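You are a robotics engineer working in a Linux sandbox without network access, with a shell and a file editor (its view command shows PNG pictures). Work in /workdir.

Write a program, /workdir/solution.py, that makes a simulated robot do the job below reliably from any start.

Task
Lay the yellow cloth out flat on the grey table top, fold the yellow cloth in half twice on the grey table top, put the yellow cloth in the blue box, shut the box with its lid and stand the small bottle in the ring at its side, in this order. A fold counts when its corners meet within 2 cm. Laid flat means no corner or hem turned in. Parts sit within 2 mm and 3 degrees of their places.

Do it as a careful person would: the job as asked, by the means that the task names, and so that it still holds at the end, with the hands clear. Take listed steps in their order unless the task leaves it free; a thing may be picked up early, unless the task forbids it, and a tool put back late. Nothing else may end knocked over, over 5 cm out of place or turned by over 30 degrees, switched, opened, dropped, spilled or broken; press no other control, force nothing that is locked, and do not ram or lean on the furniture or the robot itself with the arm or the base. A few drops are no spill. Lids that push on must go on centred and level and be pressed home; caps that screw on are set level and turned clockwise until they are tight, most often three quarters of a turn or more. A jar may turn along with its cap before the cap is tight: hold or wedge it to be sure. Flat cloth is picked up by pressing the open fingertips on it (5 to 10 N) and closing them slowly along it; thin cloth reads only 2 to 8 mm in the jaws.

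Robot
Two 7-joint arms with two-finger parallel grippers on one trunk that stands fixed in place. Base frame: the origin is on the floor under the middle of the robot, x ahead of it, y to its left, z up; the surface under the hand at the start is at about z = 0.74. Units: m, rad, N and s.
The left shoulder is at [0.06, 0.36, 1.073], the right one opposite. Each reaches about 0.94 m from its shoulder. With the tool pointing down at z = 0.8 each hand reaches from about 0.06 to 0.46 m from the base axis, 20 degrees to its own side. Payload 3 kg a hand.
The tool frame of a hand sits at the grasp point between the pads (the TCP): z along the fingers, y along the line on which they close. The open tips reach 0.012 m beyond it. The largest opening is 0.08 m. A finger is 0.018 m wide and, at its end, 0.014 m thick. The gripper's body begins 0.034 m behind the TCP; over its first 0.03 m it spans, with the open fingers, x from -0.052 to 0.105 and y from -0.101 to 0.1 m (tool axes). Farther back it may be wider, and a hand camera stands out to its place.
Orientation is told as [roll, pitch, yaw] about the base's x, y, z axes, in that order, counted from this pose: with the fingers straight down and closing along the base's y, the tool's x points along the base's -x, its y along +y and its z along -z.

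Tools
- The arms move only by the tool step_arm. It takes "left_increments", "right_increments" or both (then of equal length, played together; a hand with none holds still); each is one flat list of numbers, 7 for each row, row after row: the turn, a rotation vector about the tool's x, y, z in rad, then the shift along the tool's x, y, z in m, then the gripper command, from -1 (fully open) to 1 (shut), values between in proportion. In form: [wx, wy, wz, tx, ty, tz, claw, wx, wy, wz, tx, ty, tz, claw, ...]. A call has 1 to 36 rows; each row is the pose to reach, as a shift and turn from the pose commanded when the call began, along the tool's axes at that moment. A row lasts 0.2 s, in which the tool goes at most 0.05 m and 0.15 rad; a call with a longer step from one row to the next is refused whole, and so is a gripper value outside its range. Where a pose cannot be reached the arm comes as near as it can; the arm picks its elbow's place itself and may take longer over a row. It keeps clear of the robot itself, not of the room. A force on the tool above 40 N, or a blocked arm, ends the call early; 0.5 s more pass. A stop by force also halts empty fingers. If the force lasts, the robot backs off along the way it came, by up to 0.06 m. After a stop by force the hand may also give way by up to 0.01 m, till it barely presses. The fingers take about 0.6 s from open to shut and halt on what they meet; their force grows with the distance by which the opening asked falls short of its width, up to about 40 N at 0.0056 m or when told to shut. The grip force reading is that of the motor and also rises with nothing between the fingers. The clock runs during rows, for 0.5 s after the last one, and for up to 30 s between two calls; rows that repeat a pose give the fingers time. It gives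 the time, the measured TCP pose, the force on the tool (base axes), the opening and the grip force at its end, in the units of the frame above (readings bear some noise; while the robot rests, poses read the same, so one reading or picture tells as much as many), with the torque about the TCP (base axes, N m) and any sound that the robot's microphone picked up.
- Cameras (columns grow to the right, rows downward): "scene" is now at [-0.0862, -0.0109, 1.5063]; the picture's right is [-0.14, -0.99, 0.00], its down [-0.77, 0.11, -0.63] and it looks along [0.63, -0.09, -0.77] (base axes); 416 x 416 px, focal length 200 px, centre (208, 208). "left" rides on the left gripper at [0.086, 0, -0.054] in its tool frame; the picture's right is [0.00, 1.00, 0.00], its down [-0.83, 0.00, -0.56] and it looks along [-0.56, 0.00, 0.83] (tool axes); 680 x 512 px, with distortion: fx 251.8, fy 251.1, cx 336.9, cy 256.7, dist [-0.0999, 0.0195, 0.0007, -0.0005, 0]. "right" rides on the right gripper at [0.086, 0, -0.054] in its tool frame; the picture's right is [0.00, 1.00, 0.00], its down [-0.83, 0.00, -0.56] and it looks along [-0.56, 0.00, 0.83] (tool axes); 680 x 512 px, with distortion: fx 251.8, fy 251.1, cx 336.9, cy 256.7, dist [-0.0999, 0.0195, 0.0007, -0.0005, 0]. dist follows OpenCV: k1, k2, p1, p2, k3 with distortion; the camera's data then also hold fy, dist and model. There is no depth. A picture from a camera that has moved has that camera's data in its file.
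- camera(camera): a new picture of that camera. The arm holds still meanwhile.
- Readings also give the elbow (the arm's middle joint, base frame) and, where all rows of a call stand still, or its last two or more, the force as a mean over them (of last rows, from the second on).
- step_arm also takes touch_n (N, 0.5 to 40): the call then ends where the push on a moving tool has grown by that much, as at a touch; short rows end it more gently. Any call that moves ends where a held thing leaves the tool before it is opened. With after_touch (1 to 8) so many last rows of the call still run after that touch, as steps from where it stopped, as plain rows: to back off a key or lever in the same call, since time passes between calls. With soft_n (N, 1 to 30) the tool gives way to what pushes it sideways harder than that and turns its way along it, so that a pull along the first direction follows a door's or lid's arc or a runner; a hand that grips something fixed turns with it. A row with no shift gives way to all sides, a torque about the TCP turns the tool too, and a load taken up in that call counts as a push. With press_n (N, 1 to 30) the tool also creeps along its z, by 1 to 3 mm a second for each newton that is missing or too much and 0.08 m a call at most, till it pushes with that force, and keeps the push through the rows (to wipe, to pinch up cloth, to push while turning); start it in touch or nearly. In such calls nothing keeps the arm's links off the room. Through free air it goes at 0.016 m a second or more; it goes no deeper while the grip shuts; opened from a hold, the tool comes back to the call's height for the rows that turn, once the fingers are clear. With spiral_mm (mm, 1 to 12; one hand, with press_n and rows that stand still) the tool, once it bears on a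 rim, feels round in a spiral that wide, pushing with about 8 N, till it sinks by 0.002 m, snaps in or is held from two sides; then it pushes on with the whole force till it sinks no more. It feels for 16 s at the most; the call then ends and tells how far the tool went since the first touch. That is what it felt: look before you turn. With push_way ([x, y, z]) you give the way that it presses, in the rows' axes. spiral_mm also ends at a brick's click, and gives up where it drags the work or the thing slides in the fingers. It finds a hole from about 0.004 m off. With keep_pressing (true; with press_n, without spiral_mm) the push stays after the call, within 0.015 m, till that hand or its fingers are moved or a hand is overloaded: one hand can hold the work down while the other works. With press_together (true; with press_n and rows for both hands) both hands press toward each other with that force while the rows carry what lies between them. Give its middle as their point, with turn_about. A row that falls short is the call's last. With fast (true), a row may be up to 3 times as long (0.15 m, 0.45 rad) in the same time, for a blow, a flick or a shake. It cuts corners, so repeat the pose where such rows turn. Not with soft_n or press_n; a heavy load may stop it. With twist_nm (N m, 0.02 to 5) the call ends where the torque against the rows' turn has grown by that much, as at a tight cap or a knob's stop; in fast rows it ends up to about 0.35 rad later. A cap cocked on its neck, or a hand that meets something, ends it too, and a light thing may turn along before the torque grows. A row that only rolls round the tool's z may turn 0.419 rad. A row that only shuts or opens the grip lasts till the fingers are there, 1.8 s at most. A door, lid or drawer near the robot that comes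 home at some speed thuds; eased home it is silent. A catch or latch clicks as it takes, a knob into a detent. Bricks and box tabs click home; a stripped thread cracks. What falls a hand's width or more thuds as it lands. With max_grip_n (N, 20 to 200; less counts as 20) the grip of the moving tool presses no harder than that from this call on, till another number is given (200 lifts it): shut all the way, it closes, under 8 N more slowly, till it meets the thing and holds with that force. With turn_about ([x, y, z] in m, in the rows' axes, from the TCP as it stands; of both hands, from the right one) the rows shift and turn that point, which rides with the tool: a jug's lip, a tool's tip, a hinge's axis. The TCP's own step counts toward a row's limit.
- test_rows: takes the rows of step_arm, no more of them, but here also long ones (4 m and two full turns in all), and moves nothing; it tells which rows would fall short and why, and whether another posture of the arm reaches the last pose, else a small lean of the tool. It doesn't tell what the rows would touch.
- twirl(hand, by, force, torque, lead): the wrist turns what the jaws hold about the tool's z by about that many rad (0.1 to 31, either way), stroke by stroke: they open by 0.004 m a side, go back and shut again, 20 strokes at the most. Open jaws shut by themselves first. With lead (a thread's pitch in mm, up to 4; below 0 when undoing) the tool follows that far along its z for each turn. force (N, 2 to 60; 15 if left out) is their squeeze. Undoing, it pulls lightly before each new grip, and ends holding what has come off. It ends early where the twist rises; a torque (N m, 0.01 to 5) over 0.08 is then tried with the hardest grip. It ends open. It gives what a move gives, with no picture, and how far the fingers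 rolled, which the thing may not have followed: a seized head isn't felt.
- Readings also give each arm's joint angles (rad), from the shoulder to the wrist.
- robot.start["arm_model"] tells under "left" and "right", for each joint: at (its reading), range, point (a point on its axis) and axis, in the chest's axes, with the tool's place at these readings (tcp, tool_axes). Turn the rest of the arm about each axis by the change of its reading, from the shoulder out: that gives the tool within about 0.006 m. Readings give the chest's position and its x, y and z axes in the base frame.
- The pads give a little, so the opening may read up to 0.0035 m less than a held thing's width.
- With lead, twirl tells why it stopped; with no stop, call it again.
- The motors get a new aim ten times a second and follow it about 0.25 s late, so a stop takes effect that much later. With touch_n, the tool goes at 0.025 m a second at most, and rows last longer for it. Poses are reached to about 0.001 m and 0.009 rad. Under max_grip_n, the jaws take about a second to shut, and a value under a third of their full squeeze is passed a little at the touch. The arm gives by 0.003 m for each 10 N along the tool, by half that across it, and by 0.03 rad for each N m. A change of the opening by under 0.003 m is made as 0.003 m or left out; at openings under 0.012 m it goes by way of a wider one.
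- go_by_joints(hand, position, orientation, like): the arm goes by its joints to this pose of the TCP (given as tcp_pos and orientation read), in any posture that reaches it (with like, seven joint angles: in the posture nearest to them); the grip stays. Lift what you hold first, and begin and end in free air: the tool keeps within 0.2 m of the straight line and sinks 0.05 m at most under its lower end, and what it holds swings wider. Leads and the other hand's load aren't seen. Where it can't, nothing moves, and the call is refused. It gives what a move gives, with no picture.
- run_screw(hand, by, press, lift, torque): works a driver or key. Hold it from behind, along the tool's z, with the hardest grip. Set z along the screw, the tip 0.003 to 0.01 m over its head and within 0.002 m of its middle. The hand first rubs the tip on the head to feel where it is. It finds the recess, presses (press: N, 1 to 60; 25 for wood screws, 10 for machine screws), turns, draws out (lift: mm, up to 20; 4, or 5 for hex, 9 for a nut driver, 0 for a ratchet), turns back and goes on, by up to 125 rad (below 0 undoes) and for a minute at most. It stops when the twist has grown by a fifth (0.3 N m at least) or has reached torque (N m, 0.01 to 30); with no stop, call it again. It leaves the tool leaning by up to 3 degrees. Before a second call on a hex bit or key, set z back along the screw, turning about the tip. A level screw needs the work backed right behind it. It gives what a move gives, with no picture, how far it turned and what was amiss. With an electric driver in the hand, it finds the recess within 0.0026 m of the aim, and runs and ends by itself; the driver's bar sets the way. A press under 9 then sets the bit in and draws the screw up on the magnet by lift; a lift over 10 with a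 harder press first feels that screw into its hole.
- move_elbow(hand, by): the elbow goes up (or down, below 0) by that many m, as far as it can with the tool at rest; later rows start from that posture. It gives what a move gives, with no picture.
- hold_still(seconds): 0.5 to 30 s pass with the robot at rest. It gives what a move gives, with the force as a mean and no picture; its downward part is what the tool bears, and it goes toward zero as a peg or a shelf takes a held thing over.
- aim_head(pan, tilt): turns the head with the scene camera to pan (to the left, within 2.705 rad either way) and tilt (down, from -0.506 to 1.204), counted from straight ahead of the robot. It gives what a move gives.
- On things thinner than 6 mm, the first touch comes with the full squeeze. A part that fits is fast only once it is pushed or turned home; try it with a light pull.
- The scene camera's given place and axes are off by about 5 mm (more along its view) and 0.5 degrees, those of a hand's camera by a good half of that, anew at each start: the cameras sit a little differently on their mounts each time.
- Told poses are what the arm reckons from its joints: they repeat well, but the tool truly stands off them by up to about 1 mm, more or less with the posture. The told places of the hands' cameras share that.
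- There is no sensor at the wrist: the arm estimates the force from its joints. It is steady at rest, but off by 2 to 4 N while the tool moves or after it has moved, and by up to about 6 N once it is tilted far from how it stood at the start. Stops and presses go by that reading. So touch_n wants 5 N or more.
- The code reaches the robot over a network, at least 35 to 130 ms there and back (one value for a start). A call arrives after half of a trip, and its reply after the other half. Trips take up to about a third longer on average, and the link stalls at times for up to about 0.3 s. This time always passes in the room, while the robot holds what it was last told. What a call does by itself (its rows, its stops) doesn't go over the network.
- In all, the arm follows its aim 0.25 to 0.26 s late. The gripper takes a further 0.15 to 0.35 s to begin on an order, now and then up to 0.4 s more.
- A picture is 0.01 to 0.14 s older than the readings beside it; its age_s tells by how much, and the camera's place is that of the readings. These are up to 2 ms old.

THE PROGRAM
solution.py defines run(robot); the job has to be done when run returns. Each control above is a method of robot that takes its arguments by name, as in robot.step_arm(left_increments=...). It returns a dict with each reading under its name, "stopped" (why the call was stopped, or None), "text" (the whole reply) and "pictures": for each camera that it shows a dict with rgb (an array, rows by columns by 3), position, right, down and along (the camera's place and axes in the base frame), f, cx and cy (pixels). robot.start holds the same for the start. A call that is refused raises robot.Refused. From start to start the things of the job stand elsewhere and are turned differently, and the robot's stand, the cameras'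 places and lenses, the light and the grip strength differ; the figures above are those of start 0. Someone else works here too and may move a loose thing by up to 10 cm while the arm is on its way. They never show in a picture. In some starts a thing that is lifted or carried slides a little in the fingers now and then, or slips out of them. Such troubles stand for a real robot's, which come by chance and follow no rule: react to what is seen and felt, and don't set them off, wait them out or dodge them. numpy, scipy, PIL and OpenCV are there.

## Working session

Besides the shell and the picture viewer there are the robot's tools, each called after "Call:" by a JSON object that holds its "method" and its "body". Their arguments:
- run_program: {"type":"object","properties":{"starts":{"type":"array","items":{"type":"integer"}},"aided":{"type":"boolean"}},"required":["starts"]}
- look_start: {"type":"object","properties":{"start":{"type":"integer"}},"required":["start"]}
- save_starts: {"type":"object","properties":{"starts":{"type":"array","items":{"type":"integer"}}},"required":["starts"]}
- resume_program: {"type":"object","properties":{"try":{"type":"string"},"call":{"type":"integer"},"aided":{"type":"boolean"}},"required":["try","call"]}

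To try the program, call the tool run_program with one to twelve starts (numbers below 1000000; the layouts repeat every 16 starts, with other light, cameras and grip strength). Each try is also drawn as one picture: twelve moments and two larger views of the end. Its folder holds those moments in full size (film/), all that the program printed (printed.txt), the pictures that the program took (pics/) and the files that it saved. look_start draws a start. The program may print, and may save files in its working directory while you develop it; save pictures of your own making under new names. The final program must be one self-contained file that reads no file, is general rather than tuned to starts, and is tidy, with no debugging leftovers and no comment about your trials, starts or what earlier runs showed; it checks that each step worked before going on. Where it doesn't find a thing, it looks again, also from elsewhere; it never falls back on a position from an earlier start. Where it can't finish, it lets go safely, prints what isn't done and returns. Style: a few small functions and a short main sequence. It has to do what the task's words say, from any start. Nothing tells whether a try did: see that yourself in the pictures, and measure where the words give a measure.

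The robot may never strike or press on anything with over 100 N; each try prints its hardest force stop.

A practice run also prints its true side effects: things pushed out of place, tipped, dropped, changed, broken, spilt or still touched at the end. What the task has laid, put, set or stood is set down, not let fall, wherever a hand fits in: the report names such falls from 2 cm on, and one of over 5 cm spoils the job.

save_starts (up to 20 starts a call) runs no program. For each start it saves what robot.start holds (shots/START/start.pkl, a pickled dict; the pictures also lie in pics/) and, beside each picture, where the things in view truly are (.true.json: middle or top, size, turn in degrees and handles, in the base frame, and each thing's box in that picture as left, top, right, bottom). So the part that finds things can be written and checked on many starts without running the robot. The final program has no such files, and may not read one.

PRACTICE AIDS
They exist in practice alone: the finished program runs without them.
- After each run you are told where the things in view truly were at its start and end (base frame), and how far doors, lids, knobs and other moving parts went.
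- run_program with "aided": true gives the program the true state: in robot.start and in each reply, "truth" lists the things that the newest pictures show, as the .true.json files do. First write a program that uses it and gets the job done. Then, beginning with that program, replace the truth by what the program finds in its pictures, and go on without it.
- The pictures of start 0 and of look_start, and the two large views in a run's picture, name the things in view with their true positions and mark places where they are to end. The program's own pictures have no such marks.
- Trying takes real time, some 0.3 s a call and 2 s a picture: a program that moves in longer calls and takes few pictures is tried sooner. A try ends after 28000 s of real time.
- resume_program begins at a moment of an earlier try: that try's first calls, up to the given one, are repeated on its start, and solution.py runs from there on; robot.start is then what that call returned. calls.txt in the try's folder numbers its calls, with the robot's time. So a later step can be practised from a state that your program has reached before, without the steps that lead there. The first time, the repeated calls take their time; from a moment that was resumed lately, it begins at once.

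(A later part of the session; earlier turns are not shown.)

Call:
{"method": "run_program", "body": {"starts": [13,14,15,16,17,18,19,21,23,24], "aided": true}}

```text
start 13: the program ran to its end; ended at 494 s after 256 calls; force stops 0; side effects: none; picture: runs/112_start13/film.png
truly, at the start (base frame, m): yellow cloth middle [0.457, -0.388, 0.756], its own corners [[0.441, -0.403, 0.743], [0.465, -0.511, 0.744], [0.531, -0.479, 0.743], [0.537, -0.308, 0.743]], 41% lying open; grey table top top [0.597, -0.153, 0.74], turned 90.0 degrees; cloth box top [0.417, -0.704, 0.744], turned -89.0 degrees; blue box middle [0.417, -0.723, 0.762], turned -89.0 degrees; blue lid middle [0.752, -0.613, 0.757], turned 141.0 degrees; small bottle middle [0.625, -0.805, 0.787], turned 152.0 degrees; folded orange t-shirt middle [0.449, -0.115, 0.771], turned -89.0 degrees; folded orange t-shirt middle [0.452, -0.11, 0.75], turned -91.0 degrees
truly, at the end (base frame, m): yellow cloth middle [0.417, -0.699, 0.756], its own corners [[0.483, -0.652, 0.768], [0.478, -0.633, 0.748], [0.482, -0.629, 0.754], [0.479, -0.625, 0.761]], 26% lying open; grey table top top [0.597, -0.153, 0.74], turned 90.0 degrees; cloth box top [0.416, -0.705, 0.744], turned -90.0 degrees; blue box middle [0.416, -0.723, 0.762], turned -90.0 degrees; blue lid middle [0.415, -0.705, 0.796], turned 90.0 degrees; small bottle middle [0.36, -0.817, 0.791], turned 147.0 degrees; orange t-shirt middle [0.474, 0.284, 0.766], its own corners (two of the hem, then the upper outer ends) [[0.492, 0.277, 0.741], [0.458, 0.335, 0.741], [0.436, 0.371, 0.745], [0.54, 0.211, 0.741]], the middle of its top edge [0.474, 0.399, 0.741], 24% lying open; folded orange t-shirt middle [0.449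, -0.115, 0.771], turned -89.0 degrees; folded orange t-shirt middle [0.452, -0.11, 0.75], turned -91.0 degrees
box_cloth: the pinch caught no cloth
box_cloth: the pinch caught no cloth
box_cloth: what was held left the fingers
All done.

start 14: the program ran to its end; ended at 800 s after 377 calls; force stops 0; side effects: none; picture: runs/112_start14/film.png
truly, at the start (base frame, m): yellow cloth middle [0.523, -0.395, 0.755], its own corners [[0.494, -0.409, 0.743], [0.527, -0.517, 0.745], [0.635, -0.485, 0.743], [0.595, -0.309, 0.743]], 45% lying open; grey table top top [0.597, -0.153, 0.74], turned 90.0 degrees; cloth box top [0.42, -0.621, 0.744], turned -91.0 degrees; blue box middle [0.419, -0.639, 0.762], turned -91.0 degrees; blue lid middle [0.683, -0.688, 0.757], turned 95.0 degrees; small bottle middle [0.43, -0.821, 0.787], turned 77.0 degrees; folded orange t-shirt middle [0.449, -0.115, 0.771], turned -89.0 degrees; folded orange t-shirt middle [0.452, -0.111, 0.75], turned -91.0 degrees; orange t-shirt middle [0.474, 0.284, 0.766], its own corners (two of the hem, then the upper outer ends) [[0.492, 0.276, 0.741], [0.458, 0.335, 0.741], [0.436, 0.371, 0.745], [0.54, 0.211, 0.741]], the middle of its top edge [0.474, 0.399, 0.741], 24% lying open
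truly, at the end (base frame, m): yellow cloth middle [0.422, -0.623, 0.757], its own corners [[0.484, -0.553, 0.759], [0.48, -0.55, 0.766], [0.483, -0.565, 0.769], [0.484, -0.56, 0.752]], 25% lying open; grey table top top [0.597, -0.153, 0.74], turned 90.0 degrees; cloth box top [0.42, -0.621, 0.744], turned -91.0 degrees; blue box middle [0.419, -0.639, 0.762], turned -91.0 degrees; blue lid middle [0.419, -0.621, 0.796], turned 89.0 degrees; small bottle middle [0.363, -0.73, 0.791], turned 77.0 degrees; orange t-shirt middle [0.474, 0.284, 0.766], its own corners (two of the hem, then the upper outer ends) [[0.492, 0.276, 0.741], [0.458, 0.335, 0.741], [0.436, 0.371, 0.745], [0.54, 0.211, 0.741]], the middle of its top edge [0.474, 0.399, 0.741], 24% lying open; folded orange t-shirt middle [0.449, -0.115, 0.771], turned -89.0 degrees; folded orange t-shirt middle [0.452, -0.111, 0.75], turned -91.0 degrees
box_cloth: what was held left the fingers
box_cloth: the pinch caught no cloth
box_cloth: the pinch caught no cloth
box_cloth: the pinch caught no cloth
All done.

start 15: the program ran to its end; ended at 373 s after 196 calls; force stops 9, the hardest at 66 N; side effects: none; picture: runs/112_start15/film.png
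truly, at the start (base frame, m): yellow cloth middle [0.52, -0.421, 0.755], its own corners [[0.496, -0.432, 0.742], [0.524, -0.547, 0.745], [0.624, -0.51, 0.752], [0.592, -0.339, 0.743]], 44% lying open; grey table top top [0.647, -0.153, 0.74], turned 90.0 degrees; cloth box top [0.426, -0.775, 0.744], turned -179.0 degrees; blue box middle [0.408, -0.775, 0.762], turned -179.0 degrees; blue lid middle [0.643, -0.574, 0.757], turned -90.0 degrees; small bottle middle [0.693, -0.749, 0.787], turned 85.0 degrees; folded orange t-shirt middle [0.499, -0.115, 0.771], turned -89.0 degrees; folded orange t-shirt middle [0.502, -0.111, 0.75], turned -91.0 degrees; orange t-shirt middle [0.524, 0.284, 0.766], its own corners (two of the hem, then the upper outer ends) [[0.542, 0.276, 0.741], [0.508, 0.335, 0.741], [0.486, 0.371, 0.745], [0.59, 0.211, 0.741]], the middle of its top edge [0.524, 0.399, 0.741], 24% lying open
truly, at the end (base frame, m): yellow cloth middle [0.427, -0.767, 0.756], its own corners [[0.492, -0.721, 0.765], [0.481, -0.692, 0.761], [0.484, -0.696, 0.753], [0.485, -0.688, 0.748]], 28% lying open; grey table top top [0.647, -0.153, 0.74], turned 90.0 degrees; cloth box top [0.426, -0.775, 0.744], turned -179.0 degrees; blue box middle [0.408, -0.775, 0.762], turned -179.0 degrees; blue lid middle [0.426, -0.775, 0.796], turned -89.0 degrees; small bottle middle [0.693, -0.749, 0.787], turned 85.0 degrees; orange t-shirt middle [0.524, 0.284, 0.766], its own corners (two of the hem, then the upper outer ends) [[0.542, 0.276, 0.741], [0.508, 0.335, 0.741], [0.486, 0.371, 0.745], [0.59, 0.211, 0.741]], the middle of its top edge [0.524, 0.399, 0.741], 24% lying open; folded orange t-shirt middle [0.499, -0.115, 0.771], turned -89.0 degrees; folded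 orange t-shirt middle [0.502, -0.111, 0.75], turned -91.0 degrees
box_cloth: what was held left the fingers
shut_box: stopped in row 4 (right hand): the force on the tool passed its limit at 40 N (the readings are from after the stop)
shut_box: stopped in row 10 (right hand): the force on the tool passed its limit at 41 N (the readings are from after the stop)
shut_box: stopped in row 10 (right hand): the force on the tool passed its limit at 61 N (the readings are from after the stop)
shut_box: stopped in row 10 (right hand): the force on the tool passed its limit at 50 N (the readings are from after the stop)
shut_box: stopped in row 10 (right hand): the force on the tool passed its limit at 40 N (the readings are from after the stop)
shut_box: stopped in row 10 (right hand): the force on the tool passed its limit at 40 N (the readings are from after the stop)
shut_box: stopped in row 10 (right hand): the force on the tool passed its limit at 66 N (the readings are from after the stop)
shut_box: stopped in row 10 (right hand): the force on the tool passed its limit at 45 N (the readings are from after the stop)
Not done: shut the box; stand the bottle in the ring

start 16: the program ran to its end; ended at 708 s after 354 calls; force stops 0; side effects: none; picture: runs/112_start16/film.png
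truly, at the start (base frame, m): yellow cloth middle [0.488, -0.413, 0.758], its own corners [[0.465, -0.422, 0.743], [0.411, -0.499, 0.762], [0.557, -0.521, 0.744], [0.579, -0.337, 0.743]], 39% lying open; grey table top top [0.597, -0.203, 0.74], turned 90.0 degrees; cloth box top [0.375, -0.664, 0.744], turned -115.0 degrees; blue box middle [0.367, -0.68, 0.762], turned -115.0 degrees; blue lid middle [0.745, -0.683, 0.757], turned -16.0 degrees; small bottle middle [0.562, -0.783, 0.787], turned 96.0 degrees; folded orange t-shirt middle [0.449, -0.165, 0.771], turned -89.0 degrees; folded orange t-shirt middle [0.452, -0.16, 0.75], turned -91.0 degrees; orange t-shirt middle [0.474, 0.234, 0.766], its own corners (two of the hem, then the upper outer ends) [[0.492, 0.227, 0.741], [0.458, 0.285, 0.741], [0.436, 0.321, 0.745], [0.54, 0.161, 0.741]], the middle of its top edge [0.474, 0.349, 0.741], 24% lying open
truly, at the end (base frame, m): yellow cloth middle [0.38, -0.66, 0.756], its own corners [[0.474, -0.628, 0.747], [0.469, -0.617, 0.756], [0.461, -0.621, 0.76], [0.456, -0.639, 0.766]], 27% lying open; grey table top top [0.597, -0.203, 0.74], turned 90.0 degrees; cloth box top [0.375, -0.664, 0.744], turned -115.0 degrees; blue box middle [0.367, -0.68, 0.762], turned -115.0 degrees; blue lid middle [0.375, -0.664, 0.796], turned -25.0 degrees; orange t-shirt middle [0.474, 0.234, 0.766], its own corners (two of the hem, then the upper outer ends) [[0.492, 0.227, 0.741], [0.458, 0.285, 0.741], [0.436, 0.321, 0.745], [0.54, 0.161, 0.741]], the middle of its top edge [0.474, 0.349, 0.741], 24% lying open; folded orange t-shirt middle [0.449, -0.165, 0.771], turned -89.0 degrees; folded orange t-shirt middle [0.452, -0.16, 0.75], turned -91.0 degrees
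box_cloth: the pinch caught no cloth
All done.

start 17: the program ran to its end; ended at 1268 s after 592 calls; force stops 0; side effects: none; picture: runs/112_start17/film.png
truly, at the start (base frame, m): yellow cloth middle [0.488, -0.363, 0.758], its own corners [[0.465, -0.372, 0.743], [0.411, -0.449, 0.762], [0.557, -0.471, 0.744], [0.579, -0.287, 0.743]], 39% lying open; grey table top top [0.597, -0.153, 0.74], turned 90.0 degrees; cloth box top [0.382, -0.667, 0.744], turned -94.0 degrees; blue box middle [0.381, -0.685, 0.762], turned -94.0 degrees; blue lid middle [0.738, -0.51, 0.757], turned 63.0 degrees; small bottle middle [0.55, -0.825, 0.787], turned -90.0 degrees; folded orange t-shirt middle [0.449, -0.115, 0.771], turned -89.0 degrees; folded orange t-shirt middle [0.452, -0.11, 0.75], turned -91.0 degrees; orange t-shirt middle [0.474, 0.284, 0.766], its own corners (two of the hem, then the upper outer ends) [[0.492, 0.277, 0.741], [0.458, 0.335, 0.741], [0.436, 0.371, 0.745], [0.54, 0.211, 0.741]], the middle of its top edge [0.474, 0.399, 0.741], 24% lying open
truly, at the end (base frame, m): yellow cloth middle [0.383, -0.666, 0.758], its own corners [[0.455, -0.616, 0.768], [0.444, -0.599, 0.747], [0.445, -0.598, 0.753], [0.449, -0.601, 0.759]], 25% lying open; grey table top top [0.597, -0.153, 0.74], turned 90.0 degrees; cloth box top [0.382, -0.667, 0.744], turned -94.0 degrees; blue box middle [0.381, -0.686, 0.762], turned -94.0 degrees; blue lid middle [0.382, -0.667, 0.796], turned -4.0 degrees; orange t-shirt middle [0.474, 0.284, 0.766], its own corners (two of the hem, then the upper outer ends) [[0.492, 0.277, 0.741], [0.458, 0.335, 0.741], [0.436, 0.371, 0.745], [0.54, 0.211, 0.741]], the middle of its top edge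 [0.474, 0.399, 0.741], 24% lying open; folded orange t-shirt middle [0.441, -0.115, 0.771], turned -89.0 degrees; folded orange t-shirt middle [0.445, -0.111, 0.75], turned -92.0 degrees
shut_box: the thing has moved
All done.

start 18: the program ran to its end; ended at 5 s after 13 calls; force stops 0; side effects: none; picture: runs/112_start18/film.png
truly, at the start (base frame, m): yellow cloth middle [0.575, -0.395, 0.758], its own corners [[0.553, -0.398, 0.743], [0.521, -0.511, 0.746], [0.656, -0.467, 0.744], [0.678, -0.355, 0.743]], 37% lying open; grey table top top [0.647, -0.153, 0.74], turned 90.0 degrees; cloth box top [0.422, -0.613, 0.744], turned -88.0 degrees; blue box middle [0.423, -0.631, 0.762], turned -88.0 degrees; blue lid middle [0.817, -0.675, 0.757], turned 21.0 degrees; small bottle middle [0.567, -0.757, 0.787], turned 131.0 degrees; folded orange t-shirt middle [0.499, -0.115, 0.771], turned -89.0 degrees; folded orange t-shirt middle [0.502, -0.111, 0.75], turned -91.0 degrees; orange t-shirt middle [0.524, 0.284, 0.766], its own corners (two of the hem, then the upper outer ends) [[0.542, 0.276, 0.741], [0.508, 0.335, 0.741], [0.486, 0.371, 0.745], [0.59, 0.211, 0.741]], the middle of its top edge [0.524, 0.399, 0.741], 24% lying open
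truly, at the end (base frame, m): yellow cloth middle [0.575, -0.395, 0.758], its own corners [[0.553, -0.398, 0.743], [0.521, -0.511, 0.746], [0.656, -0.467, 0.744], [0.678, -0.355, 0.743]], 37% lying open; grey table top top [0.647, -0.153, 0.74], turned 90.0 degrees; cloth box top [0.422, -0.613, 0.744], turned -88.0 degrees; blue box middle [0.423, -0.631, 0.762], turned -88.0 degrees; blue lid middle [0.817, -0.675, 0.757], turned 21.0 degrees; small bottle middle [0.567, -0.757, 0.787], turned 131.0 degrees; folded orange t-shirt middle [0.499, -0.115, 0.771], turned -89.0 degrees; folded orange t-shirt middle [0.502, -0.111, 0.75], turned -91.0 degrees; orange t-shirt middle [0.524, 0.284, 0.766], its own corners (two of the hem, then the upper outer ends) [[0.542, 0.276, 0.741], [0.508, 0.335, 0.741], [0.486, 0.371, 0.745], [0.59, 0.211, 0.741]], the middle of its top edge [0.524, 0.399, 0.741], 24% lying open
survey: step_arm was refused: -1.0022727272727274 is not a number from -1 to 1
survey: step_arm was refused: -1.0022727272727274 is not a number from -1 to 1
survey: step_arm was refused: -1.0022727272727274 is not a number from -1 to 1
survey: step_arm was refused: -1.0022727272727274 is not a number from -1 to 1
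Not done: survey the table; lay the cloth flat, fold it twice and put it in the box; shut the box; stand the bottle in the ring

start 19: the program ran to its end; ended at 441 s after 229 calls; force stops 0; side effects: none; picture: runs/112_start19/film.png
truly, at the start (base frame, m): yellow cloth middle [0.538, -0.363, 0.758], its own corners [[0.515, -0.372, 0.743], [0.461, -0.449, 0.762], [0.607, -0.471, 0.744], [0.629, -0.287, 0.743]], 39% lying open; grey table top top [0.647, -0.153, 0.74], turned 90.0 degrees; cloth box top [0.438, -0.69, 0.744], turned 82.0 degrees; blue box middle [0.44, -0.671, 0.762], turned 82.0 degrees; blue lid middle [0.754, -0.641, 0.757], turned -69.0 degrees; small bottle middle [0.646, -0.792, 0.787], turned -4.0 degrees; folded orange t-shirt middle [0.499, -0.115, 0.771], turned -89.0 degrees; folded orange t-shirt middle [0.502, -0.11, 0.75], turned -91.0 degrees
truly, at the end (base frame, m): yellow cloth middle [0.437, -0.684, 0.756], its own corners [[0.512, -0.626, 0.747], [0.508, -0.621, 0.752], [0.505, -0.619, 0.76], [0.505, -0.632, 0.766]], 26% lying open; grey table top top [0.647, -0.153, 0.74], turned 90.0 degrees; cloth box top [0.438, -0.691, 0.744], turned 82.0 degrees; blue box middle [0.441, -0.672, 0.762], turned 82.0 degrees; blue lid middle [0.439, -0.69, 0.796], turned -98.0 degrees; small bottle middle [0.508, -0.589, 0.791], turned -5.0 degrees; orange t-shirt middle [0.524, 0.284, 0.766], its own corners (two of the hem, then the upper outer ends) [[0.542, 0.277, 0.741], [0.508, 0.335, 0.741], [0.486, 0.371, 0.745], [0.59, 0.211, 0.741]], the middle of its top edge [0.524, 0.399, 0.741], 24% lying open; folded orange t-shirt middle [0.499, -0.115, 0.771], turned -89.0 degrees; folded orange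 t-shirt middle [0.502, -0.11, 0.75], turned -91.0 degrees
All done.

start 21: the program ran to its end; ended at 454 s after 241 calls; force stops 0; side effects: none; picture: runs/112_start21/film.png
truly, at the start (base frame, m): yellow cloth middle [0.549, -0.379, 0.756], its own corners [[0.525, -0.385, 0.742], [0.553, -0.503, 0.746], [0.616, -0.476, 0.744], [0.629, -0.308, 0.743]], 40% lying open; grey table top top [0.647, -0.153, 0.74], turned 90.0 degrees; cloth box top [0.404, -0.668, 0.744], turned -94.0 degrees; blue box middle [0.403, -0.686, 0.762], turned -94.0 degrees; blue lid middle [0.726, -0.623, 0.757], turned 92.0 degrees; small bottle middle [0.581, -0.8, 0.787], turned 46.0 degrees; folded orange t-shirt middle [0.499, -0.115, 0.771], turned -89.0 degrees; folded orange t-shirt middle [0.502, -0.11, 0.75], turned -91.0 degrees
truly, at the end (base frame, m): yellow cloth middle [0.405, -0.665, 0.756], its own corners [[0.476, -0.615, 0.766], [0.472, -0.601, 0.756], [0.478, -0.608, 0.753], [0.479, -0.605, 0.747]], 26% lying open; grey table top top [0.647, -0.153, 0.74], turned 90.0 degrees; cloth box top [0.404, -0.668, 0.744], turned -94.0 degrees; blue box middle [0.403, -0.687, 0.762], turned -94.0 degrees; blue lid middle [0.404, -0.668, 0.796], turned 86.0 degrees; small bottle middle [0.342, -0.776, 0.791], turned 46.0 degrees; orange t-shirt middle [0.524, 0.284, 0.766], its own corners (two of the hem, then the upper outer ends) [[0.542, 0.277, 0.741], [0.508, 0.335, 0.741], [0.486, 0.371, 0.745], [0.59, 0.211, 0.741]], the middle of its top edge [0.524, 0.399, 0.741], 24% lying open; folded orange t-shirt middle [0.5, -0.116, 0.771], turned -89.0 degrees; folded orange t-shirt middle [0.5, -0.111, 0.75], turned -91.0 degrees
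box_cloth: what was held left the fingers
box_cloth: what was held left the fingers
box_cloth: what was held left the fingers
All done.

start 23: the program ran to its end; ended at 500 s after 245 calls; force stops 0; side effects: none; picture: runs/112_start23/film.png
truly, at the start (base frame, m): yellow cloth middle [0.542, -0.428, 0.755], its own corners [[0.513, -0.442, 0.743], [0.546, -0.55, 0.745], [0.654, -0.518, 0.743], [0.613, -0.342, 0.743]], 46% lying open; grey table top top [0.597, -0.203, 0.74], turned 90.0 degrees; cloth box top [0.365, -0.699, 0.744], turned -85.0 degrees; blue box middle [0.367, -0.717, 0.762], turned -85.0 degrees; blue lid middle [0.64, -0.645, 0.757], turned -12.0 degrees; small bottle middle [0.574, -0.817, 0.787], turned 84.0 degrees; folded orange t-shirt middle [0.449, -0.165, 0.771], turned -89.0 degrees; folded orange t-shirt middle [0.452, -0.161, 0.75], turned -91.0 degrees; orange t-shirt middle [0.474, 0.234, 0.766], its own corners (two of the hem, then the upper outer ends) [[0.492, 0.226, 0.741], [0.458, 0.285, 0.741], [0.436, 0.321, 0.745], [0.54, 0.161, 0.741]], the middle of its top edge [0.474, 0.349, 0.741], 24% lying open
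truly, at the end (base frame, m): yellow cloth middle [0.368, -0.702, 0.756], its own corners [[0.43, -0.647, 0.771], [0.423, -0.626, 0.751], [0.425, -0.627, 0.757], [0.421, -0.628, 0.762]], 27% lying open; grey table top top [0.597, -0.203, 0.74], turned 90.0 degrees; cloth box top [0.365, -0.699, 0.744], turned -85.0 degrees; blue box middle [0.367, -0.717, 0.762], turned -85.0 degrees; blue lid middle [0.364, -0.699, 0.796], turned 5.0 degrees; orange t-shirt middle [0.474, 0.234, 0.766], its own corners (two of the hem, then the upper outer ends) [[0.492, 0.226, 0.741], [0.458, 0.285, 0.741], [0.436, 0.321, 0.745], [0.54, 0.161, 0.741]], the middle of its top edge [0.474, 0.349, 0.741], 24% lying open; folded orange t-shirt middle [0.449, -0.165, 0.771], turned -89.0 degrees; folded orange t-shirt middle [0.452, -0.161, 0.75], turned -91.0 degrees
box_cloth: what was held left the fingers
box_cloth: what was held left the fingers
All done.

start 24: the program ran to its end; ended at 1461 s after 644 calls; force stops 0; side effects: none; picture: runs/112_start24/film.png
truly, at the start (base frame, m): yellow cloth middle [0.511, -0.365, 0.758], its own corners [[0.486, -0.366, 0.743], [0.488, -0.493, 0.746], [0.536, -0.462, 0.763], [0.599, -0.304, 0.743]], 37% lying open; grey table top top [0.647, -0.153, 0.74], turned 90.0 degrees; cloth box top [0.462, -0.658, 0.744], turned 132.0 degrees; blue box middle [0.45, -0.644, 0.762], turned 132.0 degrees; blue lid middle [0.832, -0.706, 0.757], turned -79.0 degrees; small bottle middle [0.651, -0.712, 0.787], turned -26.0 degrees; folded orange t-shirt middle [0.499, -0.115, 0.771], turned -89.0 degrees; folded orange t-shirt middle [0.502, -0.111, 0.75], turned -91.0 degrees
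truly, at the end (base frame, m): yellow cloth middle [0.741, -0.001, 0.746], its own corners [[0.796, -0.149, 0.743], [0.808, 0.124, 0.746], [0.794, 0.151, 0.743], [0.828, -0.117, 0.746]], 53% lying open; grey table top top [0.647, -0.153, 0.74], turned 90.0 degrees; cloth box top [0.462, -0.658, 0.744], turned 132.0 degrees; blue box middle [0.45, -0.644, 0.762], turned 132.0 degrees; blue lid middle [0.832, -0.706, 0.757], turned -79.0 degrees; small bottle middle [0.651, -0.712, 0.787], turned -26.0 degrees; orange t-shirt middle [0.524, 0.284, 0.766], its own corners (two of the hem, then the upper outer ends) [[0.542, 0.276, 0.741], [0.508, 0.335, 0.741], [0.486, 0.371, 0.745], [0.59, 0.211, 0.741]], the middle of its top edge [0.524, 0.399, 0.741], 24% lying open; folded orange t-shirt middle [0.503, -0.115, 0.771], turned -89.0 degrees; folded orange t-shirt middle [0.505, -0.111, 0.75], turned -91.0 degrees
box_cloth: the pinch caught no cloth
box_cloth: the pinch caught no cloth
box_cloth: the pinch caught no cloth
box_cloth: the pinch caught no cloth
box_cloth: the pinch caught no cloth
Not done: lay the cloth flat, fold it twice and put it in the box; shut the box; stand the bottle in the ring
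```

```bash
cd /workdir; ls; wc -l src/*; cat build.sh; cat src/a_*.py src/b_*.py
```

```text
build.sh
dev
pics
runs
shots
solution.py
src
src_bak_0240
src_bak_0600
start0
  205 src/a_core.py
  187 src/b_see.py
   77 src/c_find.py
  344 src/d_cloth.py
  155 src/e_rigid.py
   39 src/f_main.py
   68 src/z_debug.py
 1075 total
#!/bin/bash
cd /workdir; cat src/[a-f]_*.py src/z_debug.py "$@" > solution.py; (cd /tmp; python -c "
import sys; sys.path.insert(0,'/workdir'); import solution")
"""Lay the yellow cloth flat, fold it twice, box it, shut the box and stand the bottle in the ring.

A pose is [x, y, z, yaw, lean about x, lean about y], with the jaws' gap as an optional seventh number.
"""
from contextlib import suppress

import cv2
import numpy as np
from scipy.optimize import least_squares
from scipy.spatial.transform import Rotation

PI = np.pi
SIDE = {"left": 1, "right": -1}
OTHER = {"left": "right", "right": "left"}
DOWN = np.diag([-1.0, 1.0, -1.0])
TABLE = 0.74
CLOTH, LAYER, DRAGGED = 0.272, 0.0044, 0.108
ROOM, BY_WALL, GAP = 0.375, -0.78, 0.042
BOX, BOX_RIM = 0.186, 0.785
LID_ON_TABLE, LID_ON_BOX, KNOB_Z, KNOB = 0.749, 0.788, 0.767, 0.028
RING_PLACE, RING_RADIUS, RING_RIM = np.array([0.111, -0.055]), 0.0197, 0.771
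CAP_Z, CAP_IN_RING, BOTTLE = 0.818, 0.822, 0.029
DICE = np.random.default_rng(0)


class Failed(Exception):
    """A step did not work out."""


class Slipped(Failed):
    """The fingers lost what they held."""


# ---------------------------------------------------------------- geometry

def wrap(angle, period=2 * PI):
    return (angle + period / 2) % period - period / 2


def unit(angle):
    return np.array([np.cos(angle), np.sin(angle)])


def bearing(vector):
    return np.arctan2(vector[1], vector[0])


def norm(vectors):
    return np.linalg.norm(vectors, axis=-1)


def axes(pose):
    lean, yaw = Rotation.from_rotvec([pose[4], pose[5], 0]), Rotation.from_euler("z", pose[3])
    return (lean * yaw).as_matrix() @ DOWN


def outward(hand, xy):
    """The level vector from a hand's shoulder to a point."""
    return np.asarray(xy[:2]) - [0.06, 0.36 * SIDE[hand]]


def lean_needed(hand, xy, z):
    """How far the tool has to tilt away from the shoulder to reach a point, or toward it to keep the elbow in front."""
    t = np.arange(-15, 51) / 50
    out = norm(outward(hand, xy)) - 0.21 * np.sin(t) - 0.088 * np.cos(t)
    up = z - 1.073 + 0.21 * np.cos(t) - 0.088 * np.sin(t)
    least = np.interp(z, [0.8, 1.02], [0.22, 0.36])
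    return t[np.argmin(np.maximum(np.hypot(out, up), 0.705) - np.minimum(out, least) + abs(t) / 1000)]


def aim(hand, xy, z, yaw, gap=None, lean=None, toward=None):
    """The pose at a point, its fingers tilted toward a bearing (by default as the reach demands)."""
    lean = lean_needed(hand, xy, z) if lean is None else lean
    toward = bearing(outward(hand, xy)) if toward is None else toward
    return np.r_[xy[:2], z, yaw, lean * unit(toward - PI / 2), [] if gap is None else gap]


def in_range(hand, xy, yaw):
    """The equal of a yaw that the wrist can turn to."""
    mid = bearing(outward(hand, xy)) - SIDE[hand] * PI / 4
    return mid + wrap(yaw - mid)


def parked(hand):
    return aim(hand, [0.55, 0.42 * SIDE[hand]], 1.05, 0, 0.08)


def raised(pose, height):
    return np.r_[pose[:2], pose[2] + height, pose[3:]]


def spun(vectors, angle):
    return vectors @ np.array([unit(angle), unit(angle + PI / 2)])


def pose_of(place, frame, near):
    """The pose of a tool frame, with the yaw that lies nearest to a given one."""
    turn = Rotation.from_matrix(frame @ DOWN)
    up = turn.apply([0, 0, 1])
    lean = np.array([-up[1], up[0], 0]) / np.sinc(np.arccos(min(up[2], 1)) / PI)
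    yaw = (Rotation.from_rotvec(-lean) * turn).as_rotvec()[2]
    return np.r_[place, near + wrap(yaw - near), lean[:2]]


# ---------------------------------------------------------------- the arms

class Rig:
    def __init__(self, robot):
        self.robot = robot
        self.state = dict(robot.start)
        self.gap = {h: 0.0 if self.state[h + "_grip_force"] > 3 else self.width(h) for h in SIDE}
        self.mount = np.zeros(6)

    def call(self, control, **arguments):
        try:
            self.state.update(getattr(self.robot, control)(**arguments))
        except self.robot.Refused as why:
            raise Failed(f"{control} was refused: {why}") from why

    def width(self, hand):
        return self.state[hand + "_grip_width"]

    def pose(self, hand):
        place = self.state[hand + "_tcp_pos"]
        frame = Rotation.from_euler("xyz", self.state[hand + "_orientation"]).as_matrix() @ DOWN
        return pose_of(place, frame, bearing(outward(hand, place)) + SIDE[hand] * self.state[hand + "_joint angles"][6])

    def holds(self, hand):
        return self.gap[hand] == 0 and self.width(hand) > 0.0012

    def rows(self, hand, path):
        here = self.pose(hand)
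        back = axes(here).T
        return [float(v) for p in path for v in
                (*Rotation.from_matrix(back @ axes(p)).as_rotvec(), *(back @ (p[:3] - here[:3])), 1 - p[6] / 0.04)]

    def play(self, paths, **options):
        """Play rows of poses with gaps. Returns whether a touch ended them; any other early end is a failure."""
        count = len(next(iter(paths.values())))
        for part in np.array_split(np.arange(count), -(-count // 36)):
            rows = {h + "_increments": self.rows(h, [path[i] for i in part]) for h, path in paths.items()}
            self.call("step_arm", **rows, **options)
            self.gap.update({h: path[part[-1]][6] for h, path in paths.items()})
            stopped = self.state["stopped"]
            if stopped and "left the tool" in stopped:
                raise Slipped("what was held left the fingers")
            if stopped and {"touch_n", "spiral_mm"} & set(options):
                return True
            if stopped:
                raise Failed(stopped.split(";")[0])
            if "press_n" not in options and max(norm(self.pose(h)[:3] - paths[h][part[-1]][:3]) for h in paths) > 0.025:
                raise Failed("an arm fell short of its aim")
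        return False

    def move(self, goals, step=0.04, hold=0, **options):
        """Move each hand in straight legs through its list of poses, the hands in step."""
        at = {h: np.r_[self.pose(h), self.gap[h]] for h in goals}
        paths = {h: [] for h in goals}
        for leg in zip(*goals.values()):
            to = {h: np.r_[p, at[h][len(p):]] for h, p in zip(goals, leg)}
            count = max(max(norm((to[h] - at[h])[:3]) / step, norm((to[h] - at[h])[3:6]) / 0.125) for h in goals)
            for h in goals:
                paths[h] += list(np.linspace(at[h], to[h], int(count + 1.98))[1:])
            at = to
        return self.play({h: path + [at[h]] * (hold if path else 1) for h, path in paths.items()}, **options)

    def go(self, hand, *poses, **options):
        return self.move({hand: poses}, **options)

    def jaws(self, hands, gap, rows=1, hold=3, shift=(0, 0), **options):
        """Open or shut the jaws over some rows, in which the hands may also shift along the table."""
        shares = np.r_[np.arange(1, rows + 1) / rows, np.ones(hold)]
        return self.play({h: [np.r_[self.pose(h), self.gap[h]] + share * np.r_[shift, 0, 0, 0, 0, gap - self.gap[h]]
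                              for share in shares] for h in hands}, **options)

    def untwist(self, hand):
        """Bring the elbow back above the line from the shoulder to the hand, the tool staying where it is."""
        pose, like = self.pose(hand), np.array(self.state[hand + "_joint angles"])
        if abs(like[2]) > 0.35:
            like[[0, 2, 4]] = -SIDE[hand] * bearing(outward(hand, pose)), 0, 0
            like[6] = SIDE[hand] * (pose[3] - bearing(outward(hand, pose)))
            with suppress(Failed):
                self.call("go_by_joints", hand=hand, position=pose[:3].tolist(), like=like.tolist(),
                          orientation=self.state[hand + "_orientation"])

    def travel(self, goals):
        """Take empty hands to their poses at a height that clears the things on the table; an idle hand makes room."""
        def high(pose):
            return raised(pose, max(0, 0.9 - pose[2]))
        for hand in set(SIDE) - set(goals):
            if SIDE[hand] * self.pose(hand)[1] < min(0.37, 0.33 + SIDE[hand] * goals[OTHER[hand]][1]):
                goals = {**goals, hand: parked(hand)}
        if any(self.pose(h)[2] < 0.89 for h in goals):
            self.move({h: [high(self.pose(h))] for h in goals})
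        for hand in goals:
            self.untwist(hand)
        self.move({h: [high(pose), pose] for h, pose in goals.items()}, step=0.048)

    def park(self, *hands):
        self.travel({h: parked(h) for h in hands})

    def picture(self, camera):
        pic = self.robot.camera(camera=camera)["pictures"][camera]
        pic = {**pic, **{key: np.array(pic[key], float) for key in ("position", "right", "down", "along")}}
        return remounted(pic, self.mount) if camera == "right" else pic


# ---------------------------------------------------------------- seeing

def project(pic, points):
    offset = points - pic["position"]
    depth = np.maximum(offset @ pic["along"], 1e-3)
    x, y = offset @ pic["right"] / depth, offset @ pic["down"] / depth
    k1, k2, p1, p2, k3 = pic.get("dist", np.zeros(5))
    r2 = x * x + y * y
    bulge = 1 + r2 * (k1 + r2 * (k2 + r2 * k3))
    u = pic["f"] * (x * bulge + 2 * p1 * x * y + p2 * (r2 + 2 * x * x)) + pic["cx"]
    v = pic.get("fy", pic["f"]) * (y * bulge + p1 * (r2 + 2 * y * y) + 2 * p2 * x * y) + pic["cy"]
    return np.where(r2 < 4, [u, v], -100).astype(np.float32)


def camera_axes(pic):
    return np.array([pic["right"], pic["down"], pic["along"]])


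def remounted(pic, mount):
    """A picture whose camera is shifted and turned a little along its own axes."""
    frame = camera_axes(pic)
    right, down, along = Rotation.from_rotvec(mount[3:]).as_matrix().T @ frame
    return {**pic, "position": pic["position"] + mount[:3] @ frame, "right": right, "down": down, "along": along}


def swung(pic, point, normal):
    """A picture whose camera is swung about a point so that a plane's normal is up, and the way back into space."""
    turn = Rotation.align_vectors([[0, 0, 1]], [normal])[0]
    pic = {**pic, **{key: turn.apply(pic[key]) for key in ("right", "down", "along")},
           "position": point + turn.apply(pic["position"] - point)}
    return pic, lambda xy: point + (xy - point[:2]) @ turn.as_matrix()[:2]


class Plan:
    """A picture redrawn as a map of the level plane at height z, with a mask for each colour."""

    def __init__(self, pic, z, centre=(0.61, -0.175), half=(0.39, 0.775), cell=0.002):
        self.pic, self.z, self.cell = pic, z, cell
        self.origin = np.asarray(centre[:2]) - half
        count = (2 * np.broadcast_to(half, 2) / cell).astype(int)
        self.xy = self.origin + cell * np.dstack(np.meshgrid(*map(np.arange, count)))
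        u, v = project(pic, np.dstack([self.xy, np.full(count[::-1], z)]))
        self.rgb = cv2.remap(cv2.GaussianBlur(pic["rgb"], (0, 0), 0.7), u, v, cv2.INTER_LINEAR)
        hue, colour, light = cv2.split(cv2.cvtColor(self.rgb.astype(np.float32), cv2.COLOR_RGB2HSV))
        self.seen = (u > 2) & (v > 2) & (u < pic["rgb"].shape[1] - 3) & (v < pic["rgb"].shape[0] - 3)
        self.above_fingers = self.seen & (v < pic["cy"] + 0.31 * pic["f"])
        vivid = self.seen & (colour > 0.42) & (light > 18)
        self.yellow = vivid & (hue > 34) & (hue < 75) & (colour > 0.5)
        self.orange = vivid & (hue > 10) & (hue < 34) & (colour > 0.55)
        self.red = vivid & ((hue < 9) | (hue > 335))
        self.blue = vivid & (hue > 200) & (hue < 245)
        self.bluish = self.seen & (colour > 0.26) & (hue > 195) & (hue < 260)

    def outlines(self, mask, holes=False):
        """The outlines of a mask's patches, or of the holes in them, the largest first."""
        found, family = cv2.findContours(mask.astype(np.uint8), cv2.RETR_CCOMP, cv2.CHAIN_APPROX_NONE)
        found = [c[:, 0] for i, c in enumerate(found) if (family[0, i, 3] >= 0) == holes and len(c) > 8]
        return sorted((self.origin + self.cell * c for c in found), key=area, reverse=True)

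    def cells(self, xy):
        return np.round((np.asarray(xy)[..., :2] - self.origin) / self.cell).astype(np.int32)

    def at(self, mask, xy):
        column, row = np.moveaxis(np.clip(self.cells(xy), 0, np.array(mask.shape[::-1]) - 1), -1, 0)
        return mask[row, column]

    def filled(self, *outlines):
        mask = np.zeros(self.seen.shape, np.uint8)
        for outline in outlines:
            cv2.fillPoly(mask, [self.cells(outline)], 1)
        return mask

    def depth(self, mask):
        """How far each cell lies inside a mask."""
        return cv2.distanceTransform(np.pad(mask.astype(np.uint8), 1), cv2.DIST_L2, 5)[1:-1, 1:-1] * self.cell


def area(outline):
    return cv2.contourArea(outline.astype(np.float32))


def middle(outline):
    m = cv2.moments((outline - outline[0]).astype(np.float32) * 1000)
    return outline[0] + np.array([m["m10"], m["m01"]]) / max(m["m00"], 1e-6) / 1000


def see_cloth(plan):
    patches = plan.outlines(plan.yellow)
    return middle(patches[0]) if patches and area(patches[0]) > 0.003 else None


def see_laundry(plan):
    """The farthest point of the orange laundry in front of the robot."""
    patches = [patch for patch in plan.outlines(plan.orange & (abs(plan.xy[..., 1]) < 0.35)) if area(patch) > 0.01]
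    return max(np.vstack(patches), key=lambda xy: xy[0]) if patches else None


def see_knob(plan):
    for hole in plan.outlines(plan.blue, holes=True) + plan.outlines(plan.bluish, holes=True):
        inside = plan.filled(hole) > 0
        width = min(cv2.minAreaRect(hole.astype(np.float32))[1])
        if 0.022 < width < 0.046 and area(hole) < 0.0024 and plan.yellow[inside].mean() < 0.2:
            return middle(hole)
    return None


def see_cap(plan):
    for patch in plan.outlines(plan.red):
        around = norm(plan.xy - middle(patch)) < 0.025
        if 0.00007 < area(patch) < 0.0015 and plan.orange[around].mean() < 0.1:
            return middle(patch)
    return None


def see_box(plan):
    """The middle of the open box: the widest blue patch that has no knob."""
    depth = plan.depth(plan.filled(*plan.outlines(plan.blue | plan.yellow))) * (plan.depth(~plan.blue) < 0.1)
    knob = see_knob(plan)
    if knob is not None:
        depth[norm(plan.xy - knob) < 0.14] = 0
    for _ in range(4):
        spot = plan.xy.reshape(-1, 2)[depth.argmax()]
        around = norm(plan.xy - spot)
        if depth.max() > 0.06 and plan.blue[abs(around - 0.085) < 0.005].mean() > 0.4:
            return spot
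        depth[around < 0.1] = 0
    return None


def blue_edge(pic, z, centre):
    """Points on the edge of the blue patch around a point, as rays along the camera's axes."""
    plan = Plan(pic, z, centre, 0.17, 0.0006)
    edge = np.vstack([o for o in plan.outlines(plan.blue) if area(o) > 0.002] or [np.zeros((0, 2))])[::3]
    edge = edge[plan.at(plan.depth(plan.seen), edge) > 0.002]
    if len(edge) < 100:
        raise Failed("the blue edges are not in view")
    return edge, (np.c_[edge, np.full(len(edge), z)] - pic["position"]) @ camera_axes(pic).T


def fit_square(pics, guess, free):
    """Fit the box's rim or the lid's plate to the blue edges.

    The twelve numbers are the square's pose and the camera's mounting error; free lists those to fit
    besides x, y and yaw. A guess without a yaw counts as rough. Also gives the share of the edge that was seen.
    """
    edges, rays = zip(*(blue_edge(pic, guess[2], guess) for pic in pics))
    numbers = np.r_[guess, np.zeros(12 - len(guess))]
    stages = [(0.002, [0, 1, 3, *free]), (0.0006, [0, 1, 3, *free])]
    if len(guess) == 3:
        steps = np.vstack([edge[6:] - edge[:-6] for edge in edges])
        numbers[3] = np.angle(np.exp(4j * bearing(steps.T)).sum()) / 4
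        stages.insert(0, (0.008, [0, 1, 3]))

    def misfit(values, which, scale):
        numbers[which] = values
        frame, hits = axes(numbers) @ DOWN, []
        for pic, ray in zip(pics, rays):
            pic = remounted(pic, numbers[6:])
            eye = (pic["position"] - numbers[:3]) @ frame
            ray = ray @ camera_axes(pic) @ frame
            hits.append(eye[:2] - ray[:, :2] * eye[2] / ray[:, 2:])
        off = (abs(np.vstack(hits)).max(1) - BOX / 2) / scale
        return np.r_[scale * np.sign(off) * np.sqrt(np.log1p(off ** 2)), numbers[6:] * [0.3, 0.3, 0.3, 0.2, 0.2, 0.2]]

    for scale, which in stages:
        left_over = misfit(least_squares(misfit, numbers[which], args=(which, scale), x_scale=0.01).x, which, scale)
    return numbers[:6], numbers[6:], (abs(left_over) < 0.00085).sum() * 0.0018 / (4 * BOX * len(pics))


def fit_ring(pics, box):
    """The middle of the ring, on whichever side of the box it is."""
    plans = [Plan(pic, RING_RIM, box, 0.17, 0.0005) for pic in pics]
    probes = RING_PLACE + 0.013 * unit(np.linspace(-1.5, 1, 9)).T
    yaw = max(box[3] + np.arange(4) * PI / 2, key=lambda a: sum(p.at(p.blue, box[:2] + spun(probes, a)).sum() for p in plans))
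    guess, arc = box[:2] + spun(RING_PLACE, yaw), []
    for plan in plans:
        edge = plan.outlines(plan.blue)[0] - guess
        away = guess - plan.pic["position"][:2]
        arc += list(edge[(abs(norm(edge) - RING_RADIUS) < 0.005) & (edge @ away > 0) & (edge @ unit(yaw) > -0.003)])
    if len(arc) < 60:
        raise Failed("the ring is not in view")

    def misfit(shift):
        return np.r_[norm(np.array(arc) - shift) - RING_RADIUS, shift]
    return guess + least_squares(misfit, [0, 0], loss="cauchy", f_scale=0.001, x_scale=0.01).x
```

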